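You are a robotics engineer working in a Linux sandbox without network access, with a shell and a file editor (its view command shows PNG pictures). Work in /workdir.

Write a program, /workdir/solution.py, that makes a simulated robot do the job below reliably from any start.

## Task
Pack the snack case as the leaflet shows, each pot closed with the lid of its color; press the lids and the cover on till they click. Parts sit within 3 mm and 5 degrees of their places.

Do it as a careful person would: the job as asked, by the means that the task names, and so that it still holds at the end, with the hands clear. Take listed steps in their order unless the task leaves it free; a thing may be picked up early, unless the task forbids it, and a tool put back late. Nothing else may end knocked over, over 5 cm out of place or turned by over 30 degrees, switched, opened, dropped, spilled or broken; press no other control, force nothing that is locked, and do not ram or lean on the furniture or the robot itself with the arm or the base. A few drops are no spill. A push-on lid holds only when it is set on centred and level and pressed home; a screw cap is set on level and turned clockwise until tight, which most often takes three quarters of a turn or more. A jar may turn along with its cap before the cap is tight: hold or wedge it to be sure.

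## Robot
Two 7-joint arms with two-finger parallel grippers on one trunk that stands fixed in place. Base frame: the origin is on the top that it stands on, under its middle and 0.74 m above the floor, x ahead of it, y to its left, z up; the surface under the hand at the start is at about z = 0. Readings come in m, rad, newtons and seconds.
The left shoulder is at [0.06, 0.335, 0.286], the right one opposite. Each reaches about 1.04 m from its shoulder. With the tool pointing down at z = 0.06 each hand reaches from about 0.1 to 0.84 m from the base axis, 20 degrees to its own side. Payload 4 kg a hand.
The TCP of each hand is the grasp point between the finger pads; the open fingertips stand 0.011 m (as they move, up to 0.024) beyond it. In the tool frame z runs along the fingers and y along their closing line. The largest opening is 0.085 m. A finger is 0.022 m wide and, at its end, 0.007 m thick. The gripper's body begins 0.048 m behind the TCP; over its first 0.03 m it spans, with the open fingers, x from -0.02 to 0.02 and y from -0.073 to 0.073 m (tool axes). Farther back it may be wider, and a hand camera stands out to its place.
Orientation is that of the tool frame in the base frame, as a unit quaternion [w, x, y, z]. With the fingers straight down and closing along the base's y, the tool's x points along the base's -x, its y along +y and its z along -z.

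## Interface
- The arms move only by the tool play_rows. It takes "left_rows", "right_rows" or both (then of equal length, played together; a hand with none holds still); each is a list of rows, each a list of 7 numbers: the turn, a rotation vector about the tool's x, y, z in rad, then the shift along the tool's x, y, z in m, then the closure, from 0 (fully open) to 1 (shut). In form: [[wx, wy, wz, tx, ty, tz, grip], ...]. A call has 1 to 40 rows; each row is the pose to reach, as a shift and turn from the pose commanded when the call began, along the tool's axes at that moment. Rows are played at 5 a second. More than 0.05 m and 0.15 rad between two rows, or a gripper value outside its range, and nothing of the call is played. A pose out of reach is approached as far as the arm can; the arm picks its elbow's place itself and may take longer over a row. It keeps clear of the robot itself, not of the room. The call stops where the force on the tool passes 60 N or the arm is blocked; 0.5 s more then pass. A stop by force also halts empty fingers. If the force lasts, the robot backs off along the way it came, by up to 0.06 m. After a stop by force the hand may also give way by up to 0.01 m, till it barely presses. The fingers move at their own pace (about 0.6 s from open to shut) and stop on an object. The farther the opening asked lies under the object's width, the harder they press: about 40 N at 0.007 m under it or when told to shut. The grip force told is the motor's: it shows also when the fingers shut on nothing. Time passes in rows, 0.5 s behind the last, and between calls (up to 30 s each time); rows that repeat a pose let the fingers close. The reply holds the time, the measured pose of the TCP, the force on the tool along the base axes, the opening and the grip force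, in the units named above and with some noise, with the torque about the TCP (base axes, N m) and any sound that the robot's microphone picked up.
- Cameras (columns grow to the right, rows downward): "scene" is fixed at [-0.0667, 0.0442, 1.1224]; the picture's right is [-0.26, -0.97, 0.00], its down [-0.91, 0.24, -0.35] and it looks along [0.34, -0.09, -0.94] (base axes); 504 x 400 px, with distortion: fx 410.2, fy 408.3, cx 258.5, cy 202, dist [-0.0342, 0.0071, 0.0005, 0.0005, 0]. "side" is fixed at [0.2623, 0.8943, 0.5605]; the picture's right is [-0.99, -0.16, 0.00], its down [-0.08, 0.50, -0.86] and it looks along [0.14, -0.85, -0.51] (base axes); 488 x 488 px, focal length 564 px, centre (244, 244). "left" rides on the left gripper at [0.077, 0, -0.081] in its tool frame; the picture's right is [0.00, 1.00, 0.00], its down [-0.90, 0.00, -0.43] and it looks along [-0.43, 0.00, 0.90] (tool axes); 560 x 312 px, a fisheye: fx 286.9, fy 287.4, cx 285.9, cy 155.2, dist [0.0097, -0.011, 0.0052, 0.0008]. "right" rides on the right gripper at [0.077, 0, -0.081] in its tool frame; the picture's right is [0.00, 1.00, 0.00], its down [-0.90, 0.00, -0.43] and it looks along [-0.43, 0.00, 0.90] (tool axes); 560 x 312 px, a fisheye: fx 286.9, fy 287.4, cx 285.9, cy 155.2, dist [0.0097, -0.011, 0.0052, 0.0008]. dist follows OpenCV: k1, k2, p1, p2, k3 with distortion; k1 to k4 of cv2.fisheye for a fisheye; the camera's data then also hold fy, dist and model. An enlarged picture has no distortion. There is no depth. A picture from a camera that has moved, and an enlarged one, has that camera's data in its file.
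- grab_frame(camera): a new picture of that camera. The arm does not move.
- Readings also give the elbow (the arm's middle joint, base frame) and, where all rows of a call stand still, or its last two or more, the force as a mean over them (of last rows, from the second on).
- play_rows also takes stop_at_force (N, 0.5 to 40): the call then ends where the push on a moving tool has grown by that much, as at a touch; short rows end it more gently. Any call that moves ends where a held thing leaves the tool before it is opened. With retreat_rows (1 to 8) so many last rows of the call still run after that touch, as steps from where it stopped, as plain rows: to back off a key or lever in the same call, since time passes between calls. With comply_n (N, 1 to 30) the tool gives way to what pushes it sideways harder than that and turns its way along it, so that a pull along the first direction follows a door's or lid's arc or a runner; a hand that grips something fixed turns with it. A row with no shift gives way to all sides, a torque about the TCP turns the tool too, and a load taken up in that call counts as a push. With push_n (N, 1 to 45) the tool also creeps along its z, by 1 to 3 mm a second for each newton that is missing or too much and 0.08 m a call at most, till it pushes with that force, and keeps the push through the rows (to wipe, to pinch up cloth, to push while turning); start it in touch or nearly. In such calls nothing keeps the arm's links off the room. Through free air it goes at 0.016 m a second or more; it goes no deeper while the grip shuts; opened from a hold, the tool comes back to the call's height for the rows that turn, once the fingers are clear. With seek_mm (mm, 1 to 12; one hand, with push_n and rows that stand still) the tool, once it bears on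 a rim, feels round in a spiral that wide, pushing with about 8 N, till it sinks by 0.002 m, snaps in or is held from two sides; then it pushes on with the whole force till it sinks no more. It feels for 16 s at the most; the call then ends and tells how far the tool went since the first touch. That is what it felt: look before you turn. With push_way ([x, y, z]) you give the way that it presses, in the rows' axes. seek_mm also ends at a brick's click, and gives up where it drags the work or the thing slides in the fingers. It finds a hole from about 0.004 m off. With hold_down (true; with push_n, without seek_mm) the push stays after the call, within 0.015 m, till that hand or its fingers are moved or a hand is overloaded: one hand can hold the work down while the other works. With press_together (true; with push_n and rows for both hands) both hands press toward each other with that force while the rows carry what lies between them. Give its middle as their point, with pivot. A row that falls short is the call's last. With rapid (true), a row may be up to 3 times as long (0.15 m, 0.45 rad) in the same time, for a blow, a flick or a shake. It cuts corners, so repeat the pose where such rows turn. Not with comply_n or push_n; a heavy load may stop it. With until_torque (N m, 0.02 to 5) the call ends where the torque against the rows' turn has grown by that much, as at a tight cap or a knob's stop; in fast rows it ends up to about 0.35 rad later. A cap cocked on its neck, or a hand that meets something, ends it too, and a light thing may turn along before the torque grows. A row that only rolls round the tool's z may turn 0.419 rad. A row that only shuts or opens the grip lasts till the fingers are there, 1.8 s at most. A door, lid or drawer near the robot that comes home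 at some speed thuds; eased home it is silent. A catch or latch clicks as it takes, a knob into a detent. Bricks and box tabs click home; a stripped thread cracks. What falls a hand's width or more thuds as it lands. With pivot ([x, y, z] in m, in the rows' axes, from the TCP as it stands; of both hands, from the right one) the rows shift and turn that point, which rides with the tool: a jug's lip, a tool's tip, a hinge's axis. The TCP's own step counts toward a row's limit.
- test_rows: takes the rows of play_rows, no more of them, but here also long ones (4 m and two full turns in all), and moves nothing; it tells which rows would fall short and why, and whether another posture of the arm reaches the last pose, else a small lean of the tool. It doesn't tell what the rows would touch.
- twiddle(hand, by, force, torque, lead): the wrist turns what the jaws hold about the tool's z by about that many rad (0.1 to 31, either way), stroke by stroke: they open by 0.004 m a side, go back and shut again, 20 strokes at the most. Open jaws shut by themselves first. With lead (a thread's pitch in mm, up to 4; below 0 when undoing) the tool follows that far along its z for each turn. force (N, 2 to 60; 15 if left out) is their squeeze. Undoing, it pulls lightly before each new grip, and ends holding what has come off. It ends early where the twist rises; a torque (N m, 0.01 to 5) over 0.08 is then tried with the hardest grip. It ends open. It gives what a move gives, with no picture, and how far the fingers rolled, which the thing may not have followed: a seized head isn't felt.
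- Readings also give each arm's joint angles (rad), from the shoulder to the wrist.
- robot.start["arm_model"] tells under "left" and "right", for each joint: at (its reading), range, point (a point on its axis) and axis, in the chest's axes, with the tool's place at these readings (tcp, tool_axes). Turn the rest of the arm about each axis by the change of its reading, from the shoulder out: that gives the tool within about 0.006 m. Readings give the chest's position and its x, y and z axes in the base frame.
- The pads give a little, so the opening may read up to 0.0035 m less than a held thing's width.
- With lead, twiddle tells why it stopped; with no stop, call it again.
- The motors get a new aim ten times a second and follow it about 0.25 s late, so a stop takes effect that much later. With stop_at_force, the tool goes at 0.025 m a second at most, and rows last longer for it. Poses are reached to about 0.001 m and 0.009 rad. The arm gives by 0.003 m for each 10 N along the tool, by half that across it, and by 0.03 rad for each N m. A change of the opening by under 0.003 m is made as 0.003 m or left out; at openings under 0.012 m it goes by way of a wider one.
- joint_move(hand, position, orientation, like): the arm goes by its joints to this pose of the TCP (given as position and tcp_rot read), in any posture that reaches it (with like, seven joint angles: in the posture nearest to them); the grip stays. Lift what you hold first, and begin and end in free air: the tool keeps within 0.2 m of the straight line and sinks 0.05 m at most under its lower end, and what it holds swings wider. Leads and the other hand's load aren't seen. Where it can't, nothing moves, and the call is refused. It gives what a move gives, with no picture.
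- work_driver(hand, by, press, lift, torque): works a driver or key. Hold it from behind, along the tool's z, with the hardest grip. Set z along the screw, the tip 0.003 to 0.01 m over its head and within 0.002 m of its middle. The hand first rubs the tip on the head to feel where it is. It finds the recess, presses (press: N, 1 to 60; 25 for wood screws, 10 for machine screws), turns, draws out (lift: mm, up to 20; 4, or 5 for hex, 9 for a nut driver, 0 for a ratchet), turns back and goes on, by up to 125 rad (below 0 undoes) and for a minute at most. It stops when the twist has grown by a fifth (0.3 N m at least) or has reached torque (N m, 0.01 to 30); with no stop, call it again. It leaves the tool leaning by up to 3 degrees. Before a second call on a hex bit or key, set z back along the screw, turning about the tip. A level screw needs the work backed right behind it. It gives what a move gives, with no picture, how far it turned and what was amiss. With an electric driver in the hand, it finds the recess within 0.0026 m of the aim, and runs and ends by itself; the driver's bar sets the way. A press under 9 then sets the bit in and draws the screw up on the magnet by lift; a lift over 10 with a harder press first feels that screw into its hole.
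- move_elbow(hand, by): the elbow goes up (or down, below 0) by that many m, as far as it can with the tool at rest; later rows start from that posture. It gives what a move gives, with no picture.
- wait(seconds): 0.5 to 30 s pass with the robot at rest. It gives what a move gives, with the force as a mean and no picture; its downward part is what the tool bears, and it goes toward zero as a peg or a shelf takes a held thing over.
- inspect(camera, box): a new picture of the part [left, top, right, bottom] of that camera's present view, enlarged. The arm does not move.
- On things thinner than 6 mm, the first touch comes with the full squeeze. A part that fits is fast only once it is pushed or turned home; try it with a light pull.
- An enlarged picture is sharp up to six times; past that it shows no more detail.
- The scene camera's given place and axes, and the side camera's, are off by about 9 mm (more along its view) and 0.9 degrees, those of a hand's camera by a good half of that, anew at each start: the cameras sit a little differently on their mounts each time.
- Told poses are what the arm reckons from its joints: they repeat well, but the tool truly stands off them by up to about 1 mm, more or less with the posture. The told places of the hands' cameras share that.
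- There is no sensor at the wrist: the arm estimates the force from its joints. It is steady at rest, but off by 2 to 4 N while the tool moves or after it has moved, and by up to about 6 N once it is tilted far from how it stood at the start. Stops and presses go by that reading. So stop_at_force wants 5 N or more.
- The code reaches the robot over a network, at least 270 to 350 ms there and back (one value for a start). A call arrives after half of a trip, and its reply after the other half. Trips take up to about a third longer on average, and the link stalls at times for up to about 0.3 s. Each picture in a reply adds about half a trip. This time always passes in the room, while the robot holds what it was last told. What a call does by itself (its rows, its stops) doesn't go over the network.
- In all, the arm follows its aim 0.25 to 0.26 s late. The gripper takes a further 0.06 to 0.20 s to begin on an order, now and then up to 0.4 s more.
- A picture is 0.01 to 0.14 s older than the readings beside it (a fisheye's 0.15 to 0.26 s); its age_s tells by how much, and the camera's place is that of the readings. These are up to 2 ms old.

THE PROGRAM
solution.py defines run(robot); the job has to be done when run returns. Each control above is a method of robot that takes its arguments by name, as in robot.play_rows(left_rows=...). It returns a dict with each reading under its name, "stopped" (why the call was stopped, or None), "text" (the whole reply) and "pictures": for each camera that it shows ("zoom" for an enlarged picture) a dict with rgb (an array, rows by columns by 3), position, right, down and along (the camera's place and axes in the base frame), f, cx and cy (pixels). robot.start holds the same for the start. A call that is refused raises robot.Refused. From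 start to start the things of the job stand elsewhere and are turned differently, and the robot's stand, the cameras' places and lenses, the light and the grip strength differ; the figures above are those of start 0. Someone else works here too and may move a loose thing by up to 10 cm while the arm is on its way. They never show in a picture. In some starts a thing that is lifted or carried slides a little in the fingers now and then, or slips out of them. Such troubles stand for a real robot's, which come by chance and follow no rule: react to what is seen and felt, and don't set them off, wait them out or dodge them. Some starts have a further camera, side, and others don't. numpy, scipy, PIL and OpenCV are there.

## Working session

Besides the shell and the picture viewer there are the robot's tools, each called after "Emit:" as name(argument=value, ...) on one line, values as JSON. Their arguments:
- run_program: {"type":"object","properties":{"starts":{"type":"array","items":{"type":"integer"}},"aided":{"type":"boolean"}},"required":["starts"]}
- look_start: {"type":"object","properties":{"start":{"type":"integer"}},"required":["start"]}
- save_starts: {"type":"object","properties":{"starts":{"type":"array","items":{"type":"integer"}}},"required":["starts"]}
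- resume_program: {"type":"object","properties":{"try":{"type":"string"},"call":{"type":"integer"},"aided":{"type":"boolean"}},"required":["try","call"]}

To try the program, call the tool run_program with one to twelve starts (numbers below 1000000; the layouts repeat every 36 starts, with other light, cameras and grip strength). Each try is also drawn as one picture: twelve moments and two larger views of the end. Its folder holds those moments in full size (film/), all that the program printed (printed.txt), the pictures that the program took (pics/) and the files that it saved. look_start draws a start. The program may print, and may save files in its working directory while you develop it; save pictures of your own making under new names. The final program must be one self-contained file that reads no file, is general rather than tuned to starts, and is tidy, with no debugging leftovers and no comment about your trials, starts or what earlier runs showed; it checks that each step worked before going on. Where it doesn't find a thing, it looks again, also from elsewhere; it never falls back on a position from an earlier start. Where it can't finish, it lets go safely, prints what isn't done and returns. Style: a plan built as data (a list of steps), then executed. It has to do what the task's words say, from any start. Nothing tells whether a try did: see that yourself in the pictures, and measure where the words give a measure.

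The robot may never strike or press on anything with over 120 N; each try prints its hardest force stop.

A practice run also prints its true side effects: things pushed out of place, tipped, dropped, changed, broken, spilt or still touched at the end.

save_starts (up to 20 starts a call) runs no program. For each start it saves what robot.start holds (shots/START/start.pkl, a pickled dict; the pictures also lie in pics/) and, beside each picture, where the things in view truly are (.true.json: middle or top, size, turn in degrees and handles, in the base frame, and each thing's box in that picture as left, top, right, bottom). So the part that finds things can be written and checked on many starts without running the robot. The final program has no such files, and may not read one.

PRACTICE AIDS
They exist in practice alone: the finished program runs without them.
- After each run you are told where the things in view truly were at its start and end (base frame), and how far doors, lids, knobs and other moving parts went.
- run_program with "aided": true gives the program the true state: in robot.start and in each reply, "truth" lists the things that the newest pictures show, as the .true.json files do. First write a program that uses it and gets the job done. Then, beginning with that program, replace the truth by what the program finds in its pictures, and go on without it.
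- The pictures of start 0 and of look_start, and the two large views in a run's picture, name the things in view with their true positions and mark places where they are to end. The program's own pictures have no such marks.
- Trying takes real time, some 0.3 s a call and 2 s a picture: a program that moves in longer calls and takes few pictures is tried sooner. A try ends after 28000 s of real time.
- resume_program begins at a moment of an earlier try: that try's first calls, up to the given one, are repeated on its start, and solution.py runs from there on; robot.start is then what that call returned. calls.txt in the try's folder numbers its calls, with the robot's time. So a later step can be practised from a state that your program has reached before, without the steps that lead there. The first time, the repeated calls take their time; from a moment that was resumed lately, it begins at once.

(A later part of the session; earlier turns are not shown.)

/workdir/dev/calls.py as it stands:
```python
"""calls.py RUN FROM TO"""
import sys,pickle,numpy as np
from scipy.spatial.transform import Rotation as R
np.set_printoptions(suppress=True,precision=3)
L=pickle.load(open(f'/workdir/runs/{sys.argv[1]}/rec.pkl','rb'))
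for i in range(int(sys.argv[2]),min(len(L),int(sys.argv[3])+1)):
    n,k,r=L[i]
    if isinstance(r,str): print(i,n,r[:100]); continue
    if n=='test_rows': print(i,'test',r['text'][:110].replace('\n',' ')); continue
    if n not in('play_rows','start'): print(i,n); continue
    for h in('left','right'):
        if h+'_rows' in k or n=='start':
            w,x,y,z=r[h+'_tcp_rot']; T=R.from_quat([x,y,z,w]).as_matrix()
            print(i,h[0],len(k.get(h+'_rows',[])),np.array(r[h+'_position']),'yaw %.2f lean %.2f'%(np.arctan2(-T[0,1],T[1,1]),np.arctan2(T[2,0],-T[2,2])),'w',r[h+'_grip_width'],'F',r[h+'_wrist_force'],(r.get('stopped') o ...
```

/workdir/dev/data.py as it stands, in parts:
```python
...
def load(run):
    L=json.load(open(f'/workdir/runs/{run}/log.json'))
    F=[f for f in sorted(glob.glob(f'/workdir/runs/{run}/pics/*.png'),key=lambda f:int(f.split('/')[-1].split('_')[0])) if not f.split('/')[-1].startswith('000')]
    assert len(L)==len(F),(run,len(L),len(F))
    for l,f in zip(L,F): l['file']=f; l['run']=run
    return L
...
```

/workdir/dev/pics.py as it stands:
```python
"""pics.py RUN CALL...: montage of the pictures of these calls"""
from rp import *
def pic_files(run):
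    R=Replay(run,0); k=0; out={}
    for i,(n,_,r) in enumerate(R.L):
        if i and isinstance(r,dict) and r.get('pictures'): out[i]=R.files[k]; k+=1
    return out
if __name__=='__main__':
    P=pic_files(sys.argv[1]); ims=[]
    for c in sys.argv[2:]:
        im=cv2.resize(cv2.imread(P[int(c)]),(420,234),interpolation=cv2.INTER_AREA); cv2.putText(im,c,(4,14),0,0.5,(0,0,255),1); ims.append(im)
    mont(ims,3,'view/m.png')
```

View /workdir/dev/view/m.png

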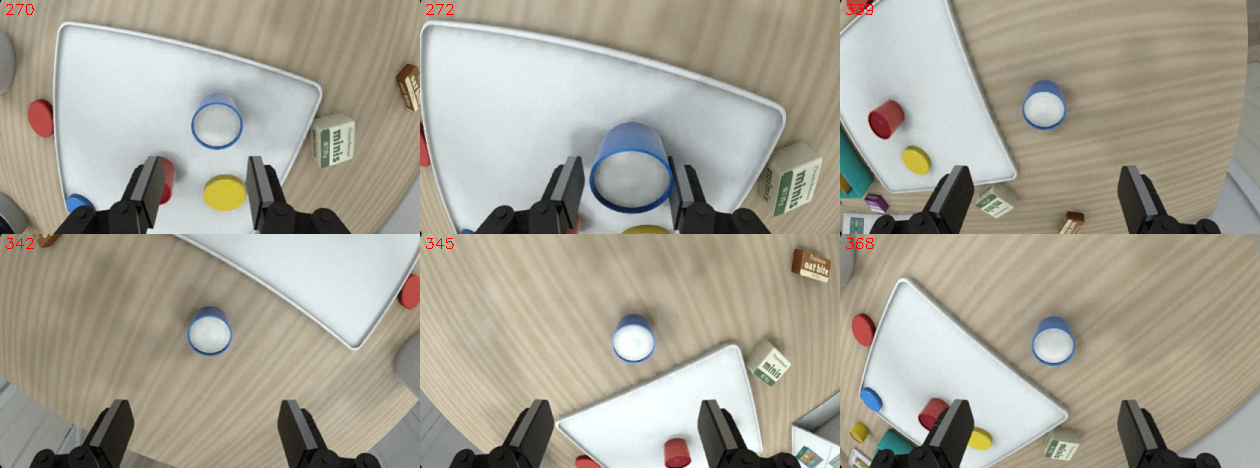

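```bash
cd /workdir/dev; export OMP_NUM_THREADS=1; sed -n 13,33p ../runs/030_start74/out.txt | cut -c1-200; grep -n 'def calibrate' -A48 ../src/b_vision.py; python calls.py 030_start74 0 55 | grep -v 'test every' | cut -c1-150; python - <<'E'
import pickle,numpy as np
L=pickle.load(open('/workdir/runs/030_start74/rec.pkl','rb'))
for i in (0,3,28,31,190,263,269,274,333):
    r=L[i][2]
    if isinstance(r,dict) and 'left_elbow' in r: print(i,r['left_joint angles'],r['left_elbow'])
print([ (j['range']) for j in L[0][2]['arm_model']['left']['joints']] if 'joints' in L[0][2]['arm_model']['left'] else L[0][2]['arm_model']['left'])
E
```

```text
  [55] spot blue lid False li22/224 li12/122
[55] 74s !! search blue lid
  [61] aim_camera True left [0.28 0.12 0.21] [ 2.88 -0.2 ] 
  [62] spot blue lid [0.221 0.141 0.005] li24/229 li12/228
  [62] spot yellow lid [0.41  0.241 0.005] li33/362 li5/153
  [62] spot red lid [0.162 0.268 0.   ] li31/229 li14/220
  [62] spot oat bite pack [0.599 0.426 0.   ] pa38/234 pa30/233
  [62] spot cracker pack [0.497 0.335 0.   ] pa33/282 pa28/285
  [62] spot raisin box [0.497 0.022 0.   ] pa43/433 pa43/433
[62] 89s == long divider
  [107] approach right [1.47 0.18] [-4.  0. 44.] 
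  [108] measure e(-0.2,-0.2,-0.0,0.2) tilt 0/0 di61/68 di61/68
  [110] measure e(0.1,-0.2,-0.0,0.2) tilt 0/0 di58/36 di58/36
  [116] aim_camera True left [0.47 0.03 0.24] [-2.62 -0.5 ] 
  [118] measure_load 1.1 88.6 e(-0.7,0.3,0.6,0.0) tilt 0/0 ca84/64 ca84/64 di65/22 ca15/97 ca39/95 di58/141 di58/141
  [124] measure_load 0.1 57.6 e(0.1,-0.1,1.4,-0.0) tilt 0/0 ca87/56 ca86/56 di65/24 ca9/110 ca50/109 di50/119 di50/119
   [125] stopped in row 21 (right hand): touch; the commanded pose now 
  [125] has_settled ok 0.4 2.3  
  [128] check stray 0.0 0.0 e(-1.0,-0.0,0.0,0.0) tilt 0/0 ca88/125 ca88/125 di93/68
[128] 162s == first short divider
  [176] approach right [1.47 0.44] [-40.   0.  45.] 
350:def calibrate(views, case):
351-    """How a camera really sits on its hand, from its views of the case; the views are put right."""
352-    spread = np.array([0.02, 0.02, 0.1] + [0.005] * 3 + [0.01] * 3)
353-    amounts, where = np.zeros(9), case
354-    for view in views:
355-        view.camera = view.told
356-    for width in (0.008, 0.006, 0.004, 0.003, 0.002, 0.0015, 0.001, 0.0007, 0.0007):
357-        normal, side = np.diag(spread ** -2.0), -amounts / spread ** 2
358-        for view in views:
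359-            edges = trace(view, CASE, where, 3 * width)
360-            if edges is not None:
361-                offsets, suits = edges.match(np.zeros(len(edges.points)), width)
362-                slopes = np.c_[edges.slopes(where[:3, 3])[:, [0, 1, 5]],
363-                               -edges.slopes(view.eye) @ np.kron(np.eye(2), view.camera[:3, :3])]
364-                weighted = slopes.T * edges.certainty(suits ** 2, width)
365-                normal, side = normal + weighted @ slopes, side + weighted @ offsets
366-        amounts = amounts + np.linalg.solve(normal, side)
367-        where = shifted(case @ upright((0, 0, 0), amounts[2]), (*amounts[:2], 0))
368-        mount = pose(amounts[3:6], amounts[6:])
369-        for view in views:
370-            view.camera = view.told @ mount
371-    return mount, where
372-
373-
374-# ---------------------------------------------------------------------------------
375-# Finding
376-# ---------------------------------------------------------------------------------
377-
378-POST_BLOCKS = [(pose((-0.008, 0, 0.093)), np.array([0.086, 0.024, 0.013])),
379-               (pose((0, 0, 0.025)), np.array([0.04, 0.04, 0.025]))]
380-MAP_STEP = 0.005
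381-MAP = np.stack(np.meshgrid(np.arange(-0.2, 0.75, MAP_STEP), np.arange(-0.8, 0.8, MAP_STEP), [0.0]), -1)[:, :, 0]
382-
383-
384-def outside(thing, where, points):
385-    """How far points lie outside a thing's footprint; below 0 within it."""
386-    level = upright(where[:3, 3], yaw_of(where))
387-    return (np.abs(apply(inverse(level), points)[..., :2]) - np.array(thing.size[:2]) / 2).max(-1)
388-
389-
390-def floor_at(world, point):
391-    """The height of the table or the tray under a point."""
392-    return TRAY_FLOOR * any(outside(tray, world[tray], [point])[0] < 0 for tray in TRAYS if tray in world)
393-
394-
395-def resting_heights(thing, world, point):
396-    """The heights at which a thing may stand at a point."""
397-    if thing.kind in ("case", "tray"):
398-        return [0.0]
0 l 0 [0.386 0.251 0.34 ] yaw -0.00 lean -0.00 w 0.0851 F [0.0, 0.0, 0.0] 
0 r 0 [ 0.45  -0.1    0.316] yaw -0.00 lean 0.00 w 0.0851 F [0.0, 0.0, 0.0] 
3 r 38 [ 0.27  -0.569  0.25 ] yaw 1.57 lean -0.00 w 0.0851 F [1.5, 0.0, 0.1] 
5 l 38 [0.359 0.58  0.27 ] yaw -1.57 lean -0.00 w 0.0851 F [1.3, -1.7, 0.3] 
6 grab_frame
8 l 10 [0.43 0.35 0.27] yaw -1.57 lean 0.00 w 0.0851 F [1.6, -0.5, 2.5] 
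9 grab_frame
11 l 10 [0.381 0.1   0.27 ] yaw -1.57 lean 0.00 w 0.0851 F [-0.4, -0.3, 0.4] 
12 grab_frame
13 test left hand would fall short: row 2, 3, 4 (row 2: joint 1, 7 at its end (1 is at the shoulder); short by 0.007 m
14 test left hand would fall short: row 2, 3, 4, 5 (row 2: joint 1 at its end (1 is at the shoulder); short by 0.038 m
15 test left hand would fall short: row 3, 4, 5 (row 3: joint 1 at its end (1 is at the shoulder); short by 0.046 m an
16 test left hand would fall short: row 2, 3, 4, 5, 6 (row 2: joint 1 at its end (1 is at the shoulder); short by 0.02
17 test left hand would fall short: row 3, 4, 5 (row 3: joint 1 at its end (1 is at the shoulder); short by 0.022 m an
18 test left hand would fall short: row 3, 4, 5, 6, 7, 8 (row 3: joint 1 at its end (1 is at the shoulder); short by 0
19 test left hand would fall short: row 3, 4, 5 (row 3: joint 1 at its end (1 is at the shoulder); short by 0.041 m an
20 test left hand would fall short: row 3, 4, 5, 6, 7, 8 (row 3: joint 1 at its end (1 is at the shoulder); short by 0
21 test left hand would fall short: row 5, 6, 7, 8, 9, 10 (row 5: joint 1 at its end (1 is at the shoulder); short by 
22 test left hand would fall short: row 6, 7, 8, 9, 10, 11, 12 (row 6: joint 1 at its end (1 is at the shoulder); shor
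23 test left hand would fall short: row 5, 6, 7, 8, 9, 10 (row 5: joint 1 at its end (1 is at the shoulder); short by 
24 test left hand would fall short: row 4, 5, 6, 7, 8, 9, 10, 11, 12 (row 4: joint 1 at its end (1 is at the shoulder)
25 test left hand would fall short: row 7, 8, 9, 10, 11, 12, 13, 14 (row 7: joint 1 at its end (1 is at the shoulder);
26 test left hand would fall short: row 8, 9, 10, 11, 12, 13, 14, 15, 16, 17 (row 8: joint 1 at its end (1 is at the s
27 test left hand would fall short: row 6, 7, 8, 9, 10, 11, 12, 13, 14 (row 6: joint 1 at its end (1 is at the shoulde
28 test left hand would fall short: row 7, 8, 9, 10, 11, 12, 13, 14, 15, 16, 17 (row 7: joint 1 at its end (1 is at th
31 l 19 [0.249 0.679 0.248] yaw -1.57 lean 0.00 w 0.0851 F [1.6, -2.2, 0.6] 
33 r 7 [ 0.36 -0.58  0.27] yaw 1.57 lean -0.00 w 0.0851 F [-1.7, 0.0, -0.8] 
34 grab_frame
36 r 10 [ 0.429 -0.35   0.271] yaw 1.57 lean 0.00 w 0.0851 F [0.9, 0.0, -0.3] 
37 grab_frame
39 r 10 [ 0.38 -0.1   0.27] yaw 1.57 lean 0.00 w 0.0851 F [2.1, 0.4, 0.0] 
40 grab_frame
42 r 8 [ 0.35  -0.045  0.14 ] yaw 1.58 lean -0.00 w 0.0851 F [0.8, 1.2, 0.5] 
43 grab_frame
45 r 16 [ 0.351 -0.044  0.14 ] yaw -3.14 lean 0.00 w 0.0851 F [1.4, 0.7, 0.0] 
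46 grab_frame
48 r 16 [ 0.35  -0.044  0.14 ] yaw -1.57 lean -0.00 w 0.0851 F [-0.1, 0.2, -0.4] 
49 grab_frame
51 r 16 [ 0.35  -0.045  0.14 ] yaw -0.00 lean -0.00 w 0.0851 F [0.2, 1.6, 1.0] 
52 grab_frame
55 r 38 [ 0.27  -0.57   0.249] yaw 1.57 lean -0.00 w 0.0851 F [0.0, 2.0, 0.2] 
0 [2.183, -0.539, 1.346, 1.716, 0.525, 1.559, 2.262] [0.1901, 0.496, 0.65]
3 [2.183, -0.539, 1.347, 1.716, 0.525, 1.559, 2.262] [0.1901, 0.496, 0.65]
31 [1.285, -0.403, 2.129, 1.761, 0.368, 1.183, -0.833] [0.0289, 0.488, 0.6751]
263 [2.69, -0.415, 1.958, 1.672, 0.065, 1.162, -2.002] [0.2141, 0.389, 0.6729]
269 [2.634, -0.412, 2.459, 2.213, 0.524, 0.714, -2.389] [0.212, 0.396, 0.673]
274 [2.648, -0.424, 2.471, 2.224, 0.546, 0.686, -2.414] [0.2169, 0.3962, 0.671]
333 [1.777, -1.033, 1.726, 2.203, 1.138, 1.075, 0.62] [0.1448, 0.6782, 0.5071]
{'at': [2.18358, -0.53913, 1.34652, 1.71601, 0.525, 1.55893, 2.26177], 'range': [[-3.05433, 3.05433], [-2.19911, 2.19911], [-3.05433, 3.05433], [0.03491, 2.53073], [-3.05433, 3.05433], [-2.04204, 2.04204], [-3.05433, 3.05433]], 'point': [[0.06, 0.33, -0.1283], [0.0644, 0.3269, 0.0], [0.1317, 0.4116, 0.1806], [0.1896, 0.4964, 0.3643], [0.3183, 0.3323, 0.3652], [0.3857, 0.2506, 0.364], [0.3858, 0.2505, 0.1965]], 'axis': [[0.0, 0.0, -1.0], [0.818, -0.5752, 0.0], [0.2953, 0.4199, 0.8582], [0.6632, 0.5565, -0.5005], [0.6378, -0.7701, -0.0112], [0.7702, 0.6378, 0.0008], [0.001, 0.0, -1.0]], 'slides': [False, False, False, False, False, False, False], 'tcp': [0.3859, 0.2505, 0.0545], 'tool_axes': [[-1.0, -0.0007, -0.001], [-0.0007, 1.0, 0.0], [0.001, 0.0, -1.0]]}
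```

```bash
cd /workdir/dev; export OMP_NUM_THREADS=1; cat > e.py <<'E'
import pickle,glob,numpy as np,collections,re
np.set_printoptions(suppress=True,precision=2,linewidth=200)
for f in sorted(glob.glob('../shots/*/start.pkl')):
    s=pickle.load(open(f,'rb'))
    for h in('left','right'):
        j=np.array(s[h+'_joint angles'])
        if j[1]<0.1 or j[5]<0.3 or abs(j[2])>1.5 or abs(j[4])>1: print(f,h,j,s[h+'_position'])
print(len(glob.glob('../shots/*/start.pkl')))
for f in sorted(glob.glob('../runs/02[5-9]*/rec.pkl')+glob.glob('../runs/03*/rec.pkl')):
    L=pickle.load(open(f,'rb')); out=''
    for h in('left','right'):
        J=np.array([r[h+'_joint angles'] for n,k,r in L if isinstance(r,dict) and h+'_joint angles' in r])
        if J[:,1].min()<0.05 or J[:,5].min()<0.1: out+=f' {h} j2 {J[0,1]:.2f} min {J[:,1].min():.2f} neg {(J[:,1]<0).mean():.2f} j6min {J[:,5].min():.2f} j1 {J[:,0].min():.2f} {J[:,0].max():.2f}'
    c=collections.Counter(m for n,k,r in L if n=='test_rows' and isinstance(r,dict) for m in re.findall(r'joint ([\d, ]+) at its end',r['text'])[:1])
    if out or c: print(f[8:-8],out,dict(c))
E
python e.py
```

```text
../shots/18/start.pkl right [-1.45  0.09 -0.43  1.66  0.04  1.4  -2.12] [0.2262, -0.6266, 0.343]
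../shots/23/start.pkl left [ 2.01 -0.52  1.26  1.79  0.49  1.53  2.33] [0.3668, 0.2774, 0.335]
../shots/26/start.pkl left [ 1.99 -0.78  1.41  1.73  0.77  1.57  2.5 ] [0.4371, 0.3996, 0.2841]
../shots/32/start.pkl right [-0.82  0.63 -1.52  1.59  0.63  1.52  2.42] [0.4496, -0.3051, 0.3087]
../shots/35/start.pkl right [-0.84  0.65 -1.52  1.64  0.65  1.49  2.4 ] [0.4472, -0.3089, 0.2919]
../shots/6/start.pkl left [-0.94  0.7  -1.59  1.75  0.7   1.44  2.38] [0.4299, 0.3328, 0.2665]
../shots/7/start.pkl left [-0.88  0.81 -1.72  1.69  0.8   1.59  2.26] [0.4378, 0.3222, 0.2833]
36
030_start67  left j2 0.40 min 0.10 neg 0.00 j6min 0.05 j1 -1.73 1.05 right j2 0.58 min 0.08 neg 0.00 j6min 0.08 j1 -1.96 1.03 {}
030_start72  left j2 0.34 min 0.07 neg 0.00 j6min 0.08 j1 -1.22 1.22 {}
030_start74  left j2 -0.54 min -1.42 neg 1.00 j6min 0.47 j1 0.98 3.07 {'1, 7': 29, '1': 529}
```

```bash
cd /workdir; ls runs | grep -E 'start(23|26)$'; cat > solution.py <<'E'
import math, numpy as np
def run(robot):
    for hand in ("left","right"):
        s=robot.start; j=np.array(s[f"{hand}_joint angles"])
        print(hand,j)
        if j[1]<0:
            like=j.copy(); like[1]*=-1; like[[0,2]]-=math.pi*np.sign(j[[0,2]])
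            try:
                r=robot.joint_move(hand=hand,position=s[f"{hand}_position"],orientation=s[f"{hand}_tcp_rot"],like=like.tolist())
                print(r["text"][:900])
            except robot.Refused as e: print("refused",e)
E
```

```text
(no output)
```

Emit:
run_program(starts=[74,23,26], aided=true)

```text
start 74: the program ran to its end; ended at 9 s after 1 calls; force stops 0; side effects: none; picture: runs/031_start74/film.png
truly, at the start (base frame, m): snack case middle [0.355, -0.04, 0.028], turned -90.0 degrees; long divider middle [0.295, -0.346, 0.03], turned -96.0 degrees; short divider middle [0.255, -0.342, 0.03], turned -96.0 degrees; short divider middle [0.215, -0.338, 0.03], turned -96.0 degrees; red dip pot middle [0.331, 0.25, 0.023], turned -91.0 degrees; yellow dip pot middle [0.213, -0.019, 0.018], turned -82.0 degrees; blue dip pot middle [0.376, 0.333, 0.023], turned -132.0 degrees; raisin box middle [0.496, 0.022, 0.011], turned 81.0 degrees; mini cracker pack middle [0.503, 0.338, 0.015], turned -62.0 degrees; oat bite pack middle [0.603, 0.43, 0.01], turned -32.0 degrees; red dip pot lid middle [0.166, 0.271, 0.006], turned 122.0 degrees; yellow dip pot lid middle [0.41, 0.241, 0.011], turned 158.0 degrees; blue dip pot lid middle [0.22, 0.141, 0.011], turned 131.0 degrees; snack case cover middle [0.403, -0.357, 0.02], turned -96.0 degrees; leaflet middle [0.64, -0.062, 0.133], turned -89.0 degrees; white tray middle [0.331, 0.25, 0.006], turned -91.0 degrees
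truly, at the end (base frame, m): snack case middle [0.355, -0.04, 0.028], turned -90.0 degrees; long divider middle [0.295, -0.346, 0.03], turned -96.0 degrees; short divider middle [0.255, -0.342, 0.03], turned -96.0 degrees; short divider middle [0.215, -0.338, 0.03], turned -96.0 degrees; red dip pot middle [0.331, 0.25, 0.023], turned -91.0 degrees; yellow dip pot middle [0.213, -0.019, 0.018], turned -82.0 degrees; blue dip pot middle [0.376, 0.333, 0.023], turned -132.0 degrees; raisin box middle [0.496, 0.022, 0.011], turned 81.0 degrees; mini cracker pack middle [0.503, 0.338, 0.015], turned -62.0 degrees; oat bite pack middle [0.603, 0.43, 0.01], turned -32.0 degrees; red dip pot lid middle [0.166, 0.271, 0.006], turned 122.0 degrees; yellow dip pot lid middle [0.41, 0.241, 0.011], turned 158.0 degrees; blue dip pot lid middle [0.22, 0.141, 0.011], turned 131.0 degrees; snack case cover middle [0.403, -0.357, 0.02], turned -96.0 degrees; leaflet middle [0.64, -0.062, 0.133], turned -89.0 degrees; white tray middle [0.331, 0.25, 0.006], turned -91.0 degrees
left [ 2.183 -0.539  1.346  1.716  0.525  1.559  2.262]
t: 8.6
left_position: [0.386, 0.2508, 0.34]
left_tcp_rot: [-0.001, -0.002, 1.0, 0.003]
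left_wrist_force: [1.7, -1.2, 0.6]
left_torque: [0.06, 0.17, 0.0]
left_grip_width: 0.0851
left_gripper_force: 0.0
left_joint angles: [-0.84, 0.543, -1.698, 1.658, 0.541, 1.567, 2.253]
left_elbow: [0.1922, 0.4959, 0.649]
right_position: [0.4497, -0.0995, 0.3162]
right_tcp_rot: [0.0, 0.0, 1.0, 0.0]
right_wrist_force: [-0.1, 0.1, -0.1]
right_torque: [-0.02, -0.02, -0.01]
right_grip_width: 0.0851
right_gripper_force: 0.0
right_joint angles: [0.248, 0.382, -0.426, 1.389, 0.155, 1.403, 2.47]
right_elbow: [0.211, -0.2979, 0.6769]
chest position: [0.0002, -0.0002, 0.286]
chest axes: [[1.0, 0.0, 0.0], [0.0, 1.0, 0.0], [0.0, 0.0, 1.0]]
right [ 0.248  0.382 -0.426  1.389  0.155  1.403  2.47 ]

start 23: the program ran to its end; ended at 9 s after 1 calls; force stops 0; side effects: none; picture: runs/031_start23/film.png
truly, at the start (base frame, m): snack case middle [0.357, -0.044, 0.028], turned -89.0 degrees; long divider middle [0.301, -0.329, 0.03], turned -91.0 degrees; short divider middle [0.261, -0.328, 0.03], turned -91.0 degrees; short divider middle [0.221, -0.327, 0.03], turned -91.0 degrees; red dip pot middle [0.345, 0.255, 0.023], turned -90.0 degrees; yellow dip pot middle [0.375, 0.165, 0.023], turned -138.0 degrees; blue dip pot middle [0.345, 0.34, 0.023], turned -90.0 degrees; raisin box middle [0.153, 0.053, 0.011], turned 13.0 degrees; mini cracker pack middle [0.492, 0.054, 0.015], turned 68.0 degrees; oat bite pack middle [0.244, 0.181, 0.015], turned -155.0 degrees; red dip pot lid middle [0.568, 0.399, 0.006], turned 28.0 degrees; yellow dip pot lid middle [0.148, 0.178, 0.006], turned -25.0 degrees; blue dip pot lid middle [0.39, 0.462, 0.006], turned 88.0 degrees; snack case cover middle [0.41, -0.33, 0.02], turned -91.0 degrees; leaflet middle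 [0.641, -0.072, 0.133], turned -90.0 degrees; white tray middle [0.345, 0.255, 0.006], turned -90.0 degrees
truly, at the end (base frame, m): snack case middle [0.357, -0.044, 0.028], turned -89.0 degrees; long divider middle [0.301, -0.329, 0.03], turned -91.0 degrees; short divider middle [0.261, -0.328, 0.03], turned -91.0 degrees; short divider middle [0.221, -0.327, 0.03], turned -91.0 degrees; red dip pot middle [0.345, 0.255, 0.023], turned -90.0 degrees; yellow dip pot middle [0.375, 0.165, 0.023], turned -138.0 degrees; blue dip pot middle [0.345, 0.34, 0.023], turned -90.0 degrees; raisin box middle [0.153, 0.053, 0.011], turned 13.0 degrees; mini cracker pack middle [0.492, 0.054, 0.015], turned 68.0 degrees; oat bite pack middle [0.244, 0.181, 0.015], turned -155.0 degrees; red dip pot lid middle [0.568, 0.399, 0.006], turned 28.0 degrees; yellow dip pot lid middle [0.148, 0.178, 0.006], turned -25.0 degrees; blue dip pot lid middle [0.39, 0.462, 0.006], turned 88.0 degrees; snack case cover middle [0.41, -0.33, 0.02], turned -91.0 degrees; leaflet middle [0.641, -0.072, 0.133], turned -90.0 degrees; white tray middle [0.345, 0.255, 0.006], turned -90.0 degrees
left [ 2.011 -0.52   1.258  1.789  0.494  1.531  2.325]
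t: 8.6
left_position: [0.3671, 0.2777, 0.3348]
left_tcp_rot: [-0.001, -0.002, 1.0, 0.003]
left_wrist_force: [-1.3, 0.1, 0.7]
left_torque: [-0.01, -0.27, -0.12]
left_grip_width: 0.0853
left_gripper_force: 0.1
left_joint angles: [-1.011, 0.518, -1.775, 1.733, 0.51, 1.534, 2.321]
left_elbow: [0.1568, 0.5089, 0.654]
right_position: [0.4519, -0.0861, 0.2639]
right_tcp_rot: [0.0, 0.0, 1.0, 0.0]
right_wrist_force: [-0.3, -0.2, 0.0]
right_torque: [0.04, -0.03, -0.01]
right_grip_width: 0.0853
right_gripper_force: 0.0
right_joint angles: [0.244, 0.443, -0.469, 1.482, 0.206, 1.265, 2.403]
right_elbow: [0.234, -0.293, 0.667]
chest position: [-0.0001, 0.0001, 0.2857]
chest axes: [[1.0, 0.0, 0.0], [0.0, 1.0, 0.0], [0.0, 0.0, 1.0]]
right [ 0.244  0.443 -0.469  1.482  0.206  1.265  2.403]

start 26: the program ran to its end; ended at 9 s after 1 calls; force stops 0; side effects: none; picture: runs/031_start26/film.png
truly, at the start (base frame, m): snack case middle [0.355, 0.01, 0.028], turned -90.0 degrees; long divider middle [0.304, -0.287, 0.03], turned -88.0 degrees; short divider middle [0.264, -0.288, 0.03], turned -88.0 degrees; short divider middle [0.224, -0.29, 0.03], turned -88.0 degrees; red dip pot middle [0.345, 0.305, 0.023], turned -90.0 degrees; yellow dip pot middle [0.429, 0.261, 0.023], turned 47.0 degrees; blue dip pot middle [0.42, 0.356, 0.023], turned -1.0 degrees; raisin box middle [0.406, 0.503, 0.011], turned -70.0 degrees; mini cracker pack middle [0.563, 0.306, 0.015], turned 86.0 degrees; oat bite pack middle [0.594, 0.385, 0.01], turned -166.0 degrees; red dip pot lid middle [0.326, 0.396, 0.011], turned 146.0 degrees; yellow dip pot lid middle [0.186, 0.028, 0.006], turned -28.0 degrees; blue dip pot lid middle [0.081, 0.2, 0.006], turned -46.0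 degrees; snack case cover middle [0.413, -0.283, 0.02], turned -88.0 degrees; white tray middle [0.345, 0.305, 0.006], turned -90.0 degrees; leaflet middle [0.637, 0.001, 0.133], turned -89.0 degrees
truly, at the end (base frame, m): snack case middle [0.355, 0.01, 0.028], turned -90.0 degrees; long divider middle [0.304, -0.287, 0.03], turned -88.0 degrees; short divider middle [0.264, -0.288, 0.03], turned -88.0 degrees; short divider middle [0.224, -0.29, 0.03], turned -88.0 degrees; red dip pot middle [0.345, 0.305, 0.023], turned -90.0 degrees; yellow dip pot middle [0.429, 0.261, 0.023], turned 47.0 degrees; blue dip pot middle [0.42, 0.356, 0.023], turned -1.0 degrees; raisin box middle [0.406, 0.503, 0.011], turned -70.0 degrees; mini cracker pack middle [0.563, 0.306, 0.015], turned 86.0 degrees; oat bite pack middle [0.594, 0.385, 0.01], turned -166.0 degrees; red dip pot lid middle [0.326, 0.396, 0.011], turned 146.0 degrees; yellow dip pot lid middle [0.186, 0.028, 0.006], turned -28.0 degrees; blue dip pot lid middle [0.081, 0.2, 0.006], turned -46.0 degrees; snack case cover middle [0.413, -0.283, 0.02], turned -88.0 degrees; white tray middle [0.345, 0.305, 0.006], turned -90.0 degrees; leaflet middle [0.637, 0.001, 0.133], turned -89.0 degrees
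left [ 1.99  -0.78   1.41   1.728  0.768  1.569  2.496]
t: 8.7
left_position: [0.4372, 0.3996, 0.2841]
left_tcp_rot: [0.0, -0.002, 1.0, -0.002]
left_wrist_force: [0.9, -1.0, -0.9]
left_torque: [0.08, 0.1, 0.03]
left_grip_width: 0.0853
left_gripper_force: 0.1
left_joint angles: [-1.075, 0.775, -1.665, 1.67, 0.766, 1.564, 2.505]
left_elbow: [0.1868, 0.5911, 0.591]
right_position: [0.4531, -0.0822, 0.3394]
right_tcp_rot: [0.001, 0.001, 1.0, 0.0]
right_wrist_force: [-0.1, 0.6, 0.6]
right_torque: [-0.08, 0.01, -0.02]
right_grip_width: 0.0853
right_gripper_force: 0.0
right_joint angles: [0.318, 0.396, -0.382, 1.286, 0.147, 1.485, 2.456]
right_elbow: [0.214, -0.286, 0.6749]
chest position: [0.0001, 0.0001, 0.2858]
chest axes: [[1.0, 0.0, 0.0], [0.0, 1.0, 0.0], [0.0, 0.0, 1.0]]
right [ 0.318  0.396 -0.382  1.286  0.147  1.485  2.456]
```

```bash
cd /workdir; grep -E '^[a-z].*: |!! (DROP|set_aside|search|nudge|hand_over|look_closely|no )|examine|Stopped|pass_load' runs/030_start72/out.txt | cut -c1-130 | head -16; grep -A12 'DROP first' runs/030_start69/out.txt | cut -c1-160; tail -5 runs/030_start72/printed.txt | cut -c1-300; cd dev; cat hist.py | head -20; grep -n 'def lying_anyhow' -B32 -A42 ../src/b_vision.py
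```

```text
[51] 92s !! search second short divider
[54] 98s !! search oat bite pack
!! DROP second short divider row 3/18 [ 0.264 -0.342  0.139]
second short divider: the left arm was held up on its way
  [135] examine !! second short divider True [ 0.232 -0.332  0.026] e(0.3,-0.3,-0.5,0.5) tilt 97/98 
[145] 302s !! hand_over left tilt 1.57
  [158] pass_load True widths 0.0543 0.0047 di46/138
!! DROP blue pot row 8/20 [0.469 0.04  0.109]
blue pot: the left arm was held up on its way
  [208] examine !! blue pot True [0.461 0.091 0.023] e(-0.1,-0.8,-1.1,0.0) tilt 91/89 
[215] 477s !! hand_over left tilt 1.56
  [228] pass_load True widths 0.0547 0.038 po28/159
[230] 515s !! set_aside
  [247] examine !! blue pot True [ 0.402 -0.59   0.039] !!e(-0.0,-0.7,3.2,0.0) tilt 177/0 
[254] 592s !! hand_over right tilt 0.06
  [267] pass_load True widths 0.0543 0.0372 po14/150
!! DROP first short divider row 14/18 [ 0.349 -0.007  0.139]
first short divider: the left arm was held up on its way
[92] 192s !! regroup di59/33 di59/33
  [97] aim_camera True right [ 0.31 -0.06  0.15] [-1.83 -0.05] 
  [100] aim_camera True right [ 0.31 -0.07  0.15] [ 1.31 -0.05] 
  [103] aim_camera True right [ 0.32 -0.07  0.15] [-2.62 -0.05] 
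  [106] aim_camera True right [ 0.31 -0.01  0.15] [ 1.57 -0.05] 
  [109] aim_camera True right [0.31 0.   0.15] [-1.57 -0.05] 
  [112] aim_camera True right [ 0.31 -0.    0.15] [-2.35 -0.05] 
  [113] examine !! first short divider True [ 0.31  -0.004  0.036] e(-0.0,0.3,1.0,0.5) tilt 48/48 
  [118] approach left [-0.04  0.01] [-61. -12.  32.] 
  [119] measure e(0.2,-0.3,1.0,0.3) tilt 48/48 di53/98 di53/98
  [121] measure e(-0.3,0.2,1.0,0.4) tilt 48/48 di53/93 di54/93
Stopped: the blue pot would not go into its place.
 real 1919
"""hist.py RUN...: true offsets of the pots in the case frame, wherever they change"""
from rp import *
for run in sys.argv[1:]:
    d='/workdir/runs/'+run; L=pickle.load(open(d+'/rec.pkl','rb')); marks=[(int(l[1:l.index(']')]),l.split('== ')[1].strip()) for l in open(d+'/out.txt') if '== ' in l]
    for st in M.PLAN[3:6]:
        out=[]; last=None
        for i,(n,k,r) in enumerate(L):
            if n not in('grab_frame','inspect') or not isinstance(r,dict): continue
            T=r.get('truth') or []; c=[o for o in T if o['name']=='snack case']; p=[o for o in T if M.TRUE_NAMES.get(o['name']) is st.thing]
            if c and p:
                e=1000*((M.inverse(M.true_pose(c[0],M.CASE))@M.true_pose(p[0],st.thing))[:3,3]-st.seat)
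                if abs(e[2])<1.5 and np.hypot(*e[:2])<12 and (last is None or np.abs(e-last).max()>0.5): last=e; out.append(f"[{i} {[m for n,m in marks if n<i][-1][:8]}] {e[0]:.1f},{e[1]:.1f}")
        print(run,st.thing.colour,' '.join(out))
545-                          for x in places for z in np.linspace(*heights, 5)])
546-    lab = cv2.cvtColor(view.colours(lines), cv2.COLOR_RGB2Lab).mean(0)
547-    return np.linalg.norm(lab - np.median(lab, axis=0), axis=1).max() * view.sees(lines).mean()
548-
549-
550-def right_way_round(thing, views, sighting, blocks):
551-    """Of a sighting and its half turns, the one that the rim, the print or the notches bear out."""
552-    def evidence(way):
553-        if is_round(thing):
554-            return way.score + 0.8 * rim_match(thing, views, way.where, blocks)
555-        if thing.kind == "pack":
556-            return print_match(thing, views, way.where) or UNSEEN_PRINT
557-        return sum(notch_contrast(thing, view, way.where) for view in views) * (1 + 2 * (way.where[2, 2] > 0.9))
558-
559-    half_turns = math.pi * np.eye(3)[:{"pack": 3, "cover": 0}.get(thing.kind, 1)]
560-    ways = [Sighting(turned(sighting.where, turn, UP * thing.size[2] / 2), 0, 0) for turn in half_turns]
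561-    for shift in (0.004, 0.002) if is_round(thing) else (0.001,):
562-        ways = [fit_freely(thing, views, way.where, shift, blocks) for way in ways]
563-    return max(sighting, *ways, key=evidence) if ways else sighting
564-
565-
566-def levelled(thing, views, where, world):
567-    """The pose set upright, and down on what it stands on, if it is nearly so or has nothing to lean on."""
568-    solids = np.vstack([solids_of(other, place) for other, place in world.items() if other is not thing])
569-    if tilt_of(where) > (0.3 if clearance(load_balls(thing, where), [np.eye(4)], solids)[0] > 0.003 else 0.1):
570-        return where
571-    x, y, z = middle_of(thing, where) - UP * thing.size[2] / 2
572-    height = min(resting_heights(thing, world, (x, y, 0)), key=lambda height: abs(height - z))
573-    where = upright((x, y, height if abs(height - z) < 0.004 else z), yaw_of(where))
574-    return fit(thing, views, where, (0.002, 0.002, 0, 0, 0, 0.02), blocks_in(world, thing)).where
575-
576-
577:def lying_anyhow(thing, views, world, spots, heights, hints=()):
578-    """The best sighting of a thing that lies in any way near one of the spots, its lowest point at one of the heights."""
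579-    def worth(sighting):
580-        colour = 0.85 + colour_share(thing, views, sighting.where) if thing.kind == "pack" else 1
581-        return sighting.score * colour * min(1, sighting.points / 160)
582-
583-    blocks, found = blocks_in(world, thing), list(hints)
584-    for spot, height in itertools.product(spots, heights):
585-        for attitude in attitudes(thing, yaw_of(spot)):
586-            corners = corners_of(thing, attitude)
587-            guess = shifted(attitude, (*(spot[:2, 3] - corners.mean(0)[:2]), height - corners[:, 2].min()))
588-            found.append(fit_freely(thing, views, guess, 0.014, blocks))
589-    for count, shift in ((16, 0.008), (8, 0.004), (4, 0.002)):
590-        found = sorted(found, key=worth)[-count:]
591-        found += [fit_freely(thing, views, sighting.where, shift, blocks) for sighting in found]
592-    best = right_way_round(thing, views, max(found, key=worth), blocks)
593-    where = levelled(thing, views, best.where, world)
594-    return Sighting(where, worth(best) + 0.03 * is_upright(where), best.points)
```

```bash
cd /workdir/dev; export OMP_NUM_THREADS=1; python calls.py 030_start69 117 128 | cut -c1-170; python calls.py 030_start72 214 244 | grep -v 'test every' | cut -c1-170; python pics.py 030_start72 202 208 224 241 244 247; cp view/m.png view/m1.png; python pics.py 030_start69 107 119 121; python - <<'E'
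import cv2,numpy as np
cv2.imwrite('view/m.png',np.vstack([cv2.imread('view/m1.png'),cv2.imread('view/m.png')]))
E
sed -n 505,545p ../src/b_vision.py
```

```text
117 test every row is in reach
118 l 38 [ 0.369 -0.022  0.144] yaw -0.04 lean 0.01 w 0.0491 F [2.0, -0.5, -0.7] 
119 grab_frame
120 l 8 [ 0.369 -0.023  0.07 ] yaw -0.05 lean -0.00 w 0.0491 F [0.9, -0.6, 0.9] 
121 grab_frame
122 l 2 [ 0.369 -0.023  0.07 ] yaw -0.05 lean -0.01 w 0.0343 F [0.7, -0.5, 1.0] 
123 l 2 [ 0.369 -0.023  0.07 ] yaw -0.05 lean -0.01 w 0.0491 F [0.7, -0.5, 0.7] 
124 l 4 [ 0.369 -0.022  0.145] yaw -0.05 lean 0.00 w 0.0491 F [0.9, 0.1, -0.4] 
125 test every row is in reach
126 test every row is in reach
127 l 39 [0.25  0.68  0.253] yaw -1.57 lean 0.00 w 0.0491 F [0.9, -1.1, 0.6] 
128 test every row is in reach
214 l 2 [0.442 0.085 0.04 ] yaw -2.79 lean 0.00 w 0.0384 F [-1.1, -1.5, 3.0] 
215 l 4 [0.442 0.085 0.112] yaw -2.79 lean 0.00 w 0.0384 F [0.0, 0.1, -1.5] 
217 l 16 [0.36  0.221 0.269] yaw -1.46 lean 0.00 w 0.0384 F [0.0, -0.9, -0.1] 
218 l 12 [ 0.36 -0.    0.27] yaw -1.57 lean -0.79 w 0.0384 F [0.6, -0.8, 0.5] 
220 r 37 [ 0.359 -0.22   0.269] yaw -0.11 lean -0.00 w 0.0536 F [-0.8, -2.2, 0.9] 
221 r 10 [ 0.376 -0.088  0.331] yaw -0.26 lean 0.37 w 0.0536 F [-0.1, 0.9, 1.0] 
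222 grab_frame
223 grab_frame
224 r 1 [ 0.376 -0.088  0.331] yaw -0.26 lean 0.37 w 0.0536 F [-0.2, 0.9, 1.0] 
225 r 19 [ 0.359 -0.024  0.27 ] yaw -0.26 lean 0.37 w 0.0536 F [-0.5, 1.1, 1.6] 
226 r 2 [ 0.36  -0.024  0.271] yaw -0.27 lean 0.37 w 0.038 F [-0.1, 1.2, 3.7] 
227 l 2 [ 0.36  -0.     0.271] yaw -1.57 lean -0.79 w 0.0547 F [0.1, -0.7, -0.2] 
228 l 10 [0.377 0.064 0.331] yaw -1.57 lean -0.79 w 0.0547 F [-1.0, -1.4, 0.3] 
229 r 18 [ 0.36  -0.22   0.271] yaw -0.11 lean -0.00 w 0.0376 F [-1.6, 0.5, 0.4] 
230 l 9 [0.36 0.22 0.27] yaw -1.46 lean -0.00 w 0.0547 F [-0.6, -2.0, 0.5] 
232 l 16 [0.25  0.68  0.249] yaw -1.57 lean -0.01 w 0.0547 F [0.6, -0.3, -0.5] 
234 r 40 [ 0.425 -0.506  0.114] yaw 1.68 lean -0.00 w 0.0376 F [-2.1, 0.8, 0.4] 
235 r 12 [ 0.4   -0.59   0.075] yaw 0.53 lean -0.00 w 0.0376 F [0.0, -0.3, -0.3] 
236 r 12 [ 0.4   -0.59   0.038] yaw 0.53 lean -0.00 w 0.0372 F [0.1, -0.9, 0.6] row 12 (right hand):  changed by as mu
237 r 2 [ 0.4   -0.59   0.038] yaw 0.53 lean -0.00 w 0.0464 F [0.4, -0.9, 0.6] 
238 r 4 [ 0.4   -0.589  0.113] yaw 0.53 lean -0.00 w 0.0464 F [1.3, -2.1, 1.3] 
240 r 8 [ 0.396 -0.589  0.146] yaw -0.00 lean -0.05 w 0.0851 F [-0.3, 0.6, 0.1] 
241 grab_frame
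243 r 33 [ 0.404 -0.588  0.146] yaw -2.36 lean -0.05 w 0.0851 F [0.3, -0.1, 0.3] 
244 grab_frame
    elif thing.kind == "cover":
        faces, roll, pitch = faces[2:], 0.25, 0.25
    slants = [(0, 0, 0), (roll, 0, 0), (-roll, 0, 0), (0, pitch, 0), (0, -pitch, 0)]
    found = []
    for slant, face, turn in itertools.product(slants, faces, yaws):
        attitude = upright((0, 0, 0), yaw + turn) @ pose(turn=slant) @ pose(turn=face)
        if not (is_round(thing) and any(abs(attitude[:3, 2] @ other[:3, 2]) > 0.97 for other in found)):
            found.append(attitude)
    return found + [attitude @ pose(turn=(math.pi, 0, 0)) for attitude in found if thing.kind == "pot"]


def fit_freely(thing, views, guess, shift, blocks):
    """Fit a thing's outline with all its shifts and turns."""
    turn = min(18 * shift, 0.25)
    swing = turn * min(1, 0.065 / (HANDLE if thing is COVER else thing.size)[0])
    return fit(thing, views, guess, (shift, shift, shift, turn, swing, swing), blocks, guess[:3, :3])


def rim_match(thing, views, where, blocks):
    """How well the inner rim of a pot or a lid shows."""
    edges = joined(trace(view, thing, where, 0.002, blocks) for view in views)
    if edges is None:
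        return 0.0
    on_rim = np.isclose(np.linalg.norm(apply(inverse(where), edges.points)[:, :2], axis=1), INNER_RIMS[thing.kind][0])
    return edges.match(np.zeros(len(on_rim)), 0.0006)[1][on_rim].sum() / max(on_rim.sum(), 10)


def colour_share(thing, views, where):
    """How much of a thing's picture, away from its outline, has its colour."""
    core = np.stack(np.meshgrid(*[np.linspace(-0.3, 0.3, 5)] * 3), -1).reshape(5, 25, 3) + UP / 2
    points = apply(where, core * thing.size)
    shares = np.concatenate([likeness(view.colours(points), thing.colour)[view.sees(points)] for view in views])
    return shares.sum() / max(len(shares), 1)


def notch_contrast(divider, view, where):
    """How clearly the notches show: in the long divider's upper edge, in a short one's lower edge."""
    places, heights = ((-CELL / 2, CELL / 2), (0.027, 0.038)) if divider is LONG_DIVIDER else ((0,), (0.004, 0.015))
    face = math.copysign(divider.size[1] / 2, apply(inverse(where), [view.eye])[0, 1])
    lines = apply(where, [[(x + aside, face, z) for aside in np.linspace(-0.006, 0.006, 13)]
                          for x in places for z in np.linspace(*heights, 5)])Traceback (most recent call last):
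  File "/workdir/dev/pics.py", line 11, in <module>
    im=cv2.resize(cv2.imread(P[int(c)]),(420,234),interpolation=cv2.INTER_AREA); cv2.putText(im,c,(4,14),0,0.5,(0,0,255),1); ims.append(im)
                             ~^^^^^^^^
KeyError: 224
```

View /workdir/dev/view/m.png

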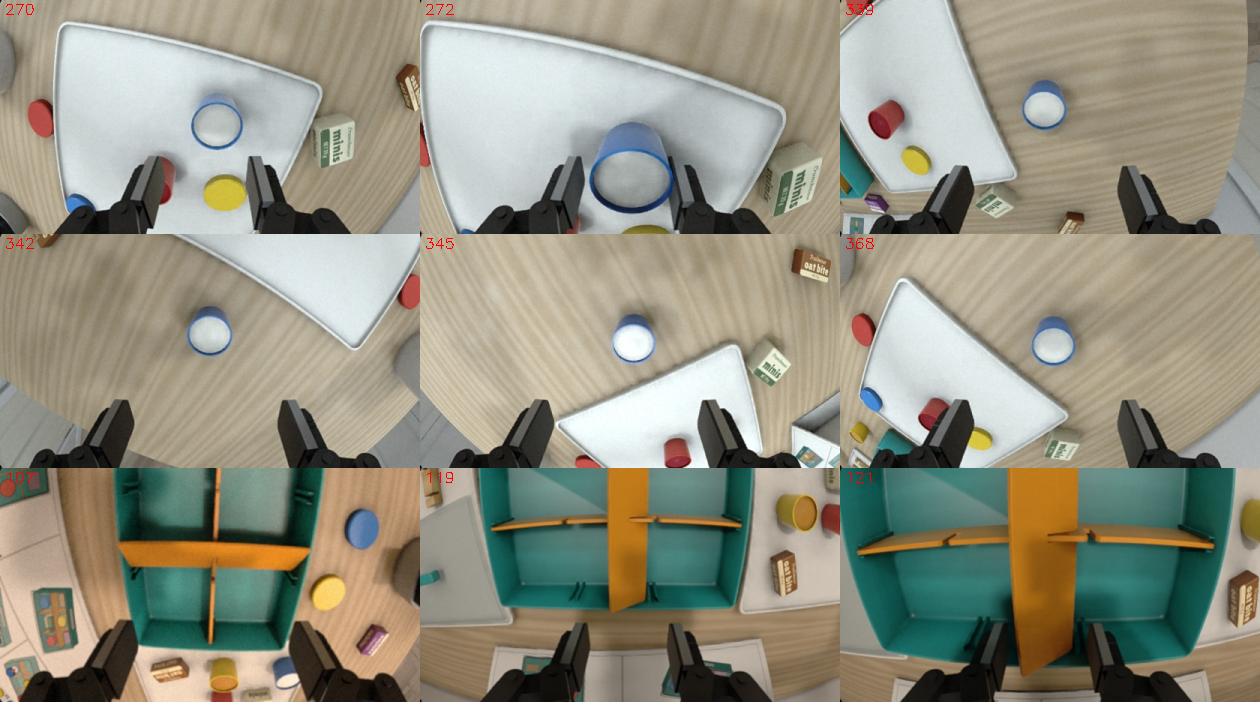

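```bash
cd /workdir/dev; export OMP_NUM_THREADS=1; python pics.py 030_start72 205 208 223 241 244 247; grep -n 'INNER_RIMS' ../src/b_vision.py; grep -n 'def round_outline' -A40 ../src/b_vision.py | head -60; grep -n '^def \|^class ' ../src/b_vision.py | tr '\n' ' ' | sed 's/def //g; s/([^)]*)://g'
```

```text
150:INNER_RIMS = {"pot": (0.0194, 0.036, 1), "lid": (0.0215, 0, -1)}
178:        radius, height, facing = INNER_RIMS[thing.kind]
528:    on_rim = np.isclose(np.linalg.norm(apply(inverse(where), edges.points)[:, :2], axis=1), INNER_RIMS[thing.kind][0])
12:ramp 17:likeness 30:white_balance 38:camera_pose 43:class View: 85:in_sight 97:finger_blocks 111:body_blocks 117:parts_of 132:blocks_of 155:is_round 159:box_edges 171:edges_of 194:outline 215:class Trace: 239:trace(view, thing, where, reach, blocks=()): 271:joined 284:class Sighting: 290:middle_of 294:best_on_grid 311:fit(thing, views, guess, spread, blocks=(), axes=np.eye(3), riders=()): 341:refit(thing, view, guess, spread, blocks, axes=np.eye(3), riders=()): 350:calibrate 384:outside 390:floor_at 395:resting_heights 404:blocks_in 409:colour_map 430:colour_spots 452:print_match 463:read_print 470:candidates 496:corners_of 500:attitudes 516:fit_freely 523:rim_match 532:colour_share 540:notch_contrast 550:right_way_round 566:levelled 577:lying_anyhow(thing, views, world, spots, heights, hints=()): 
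```

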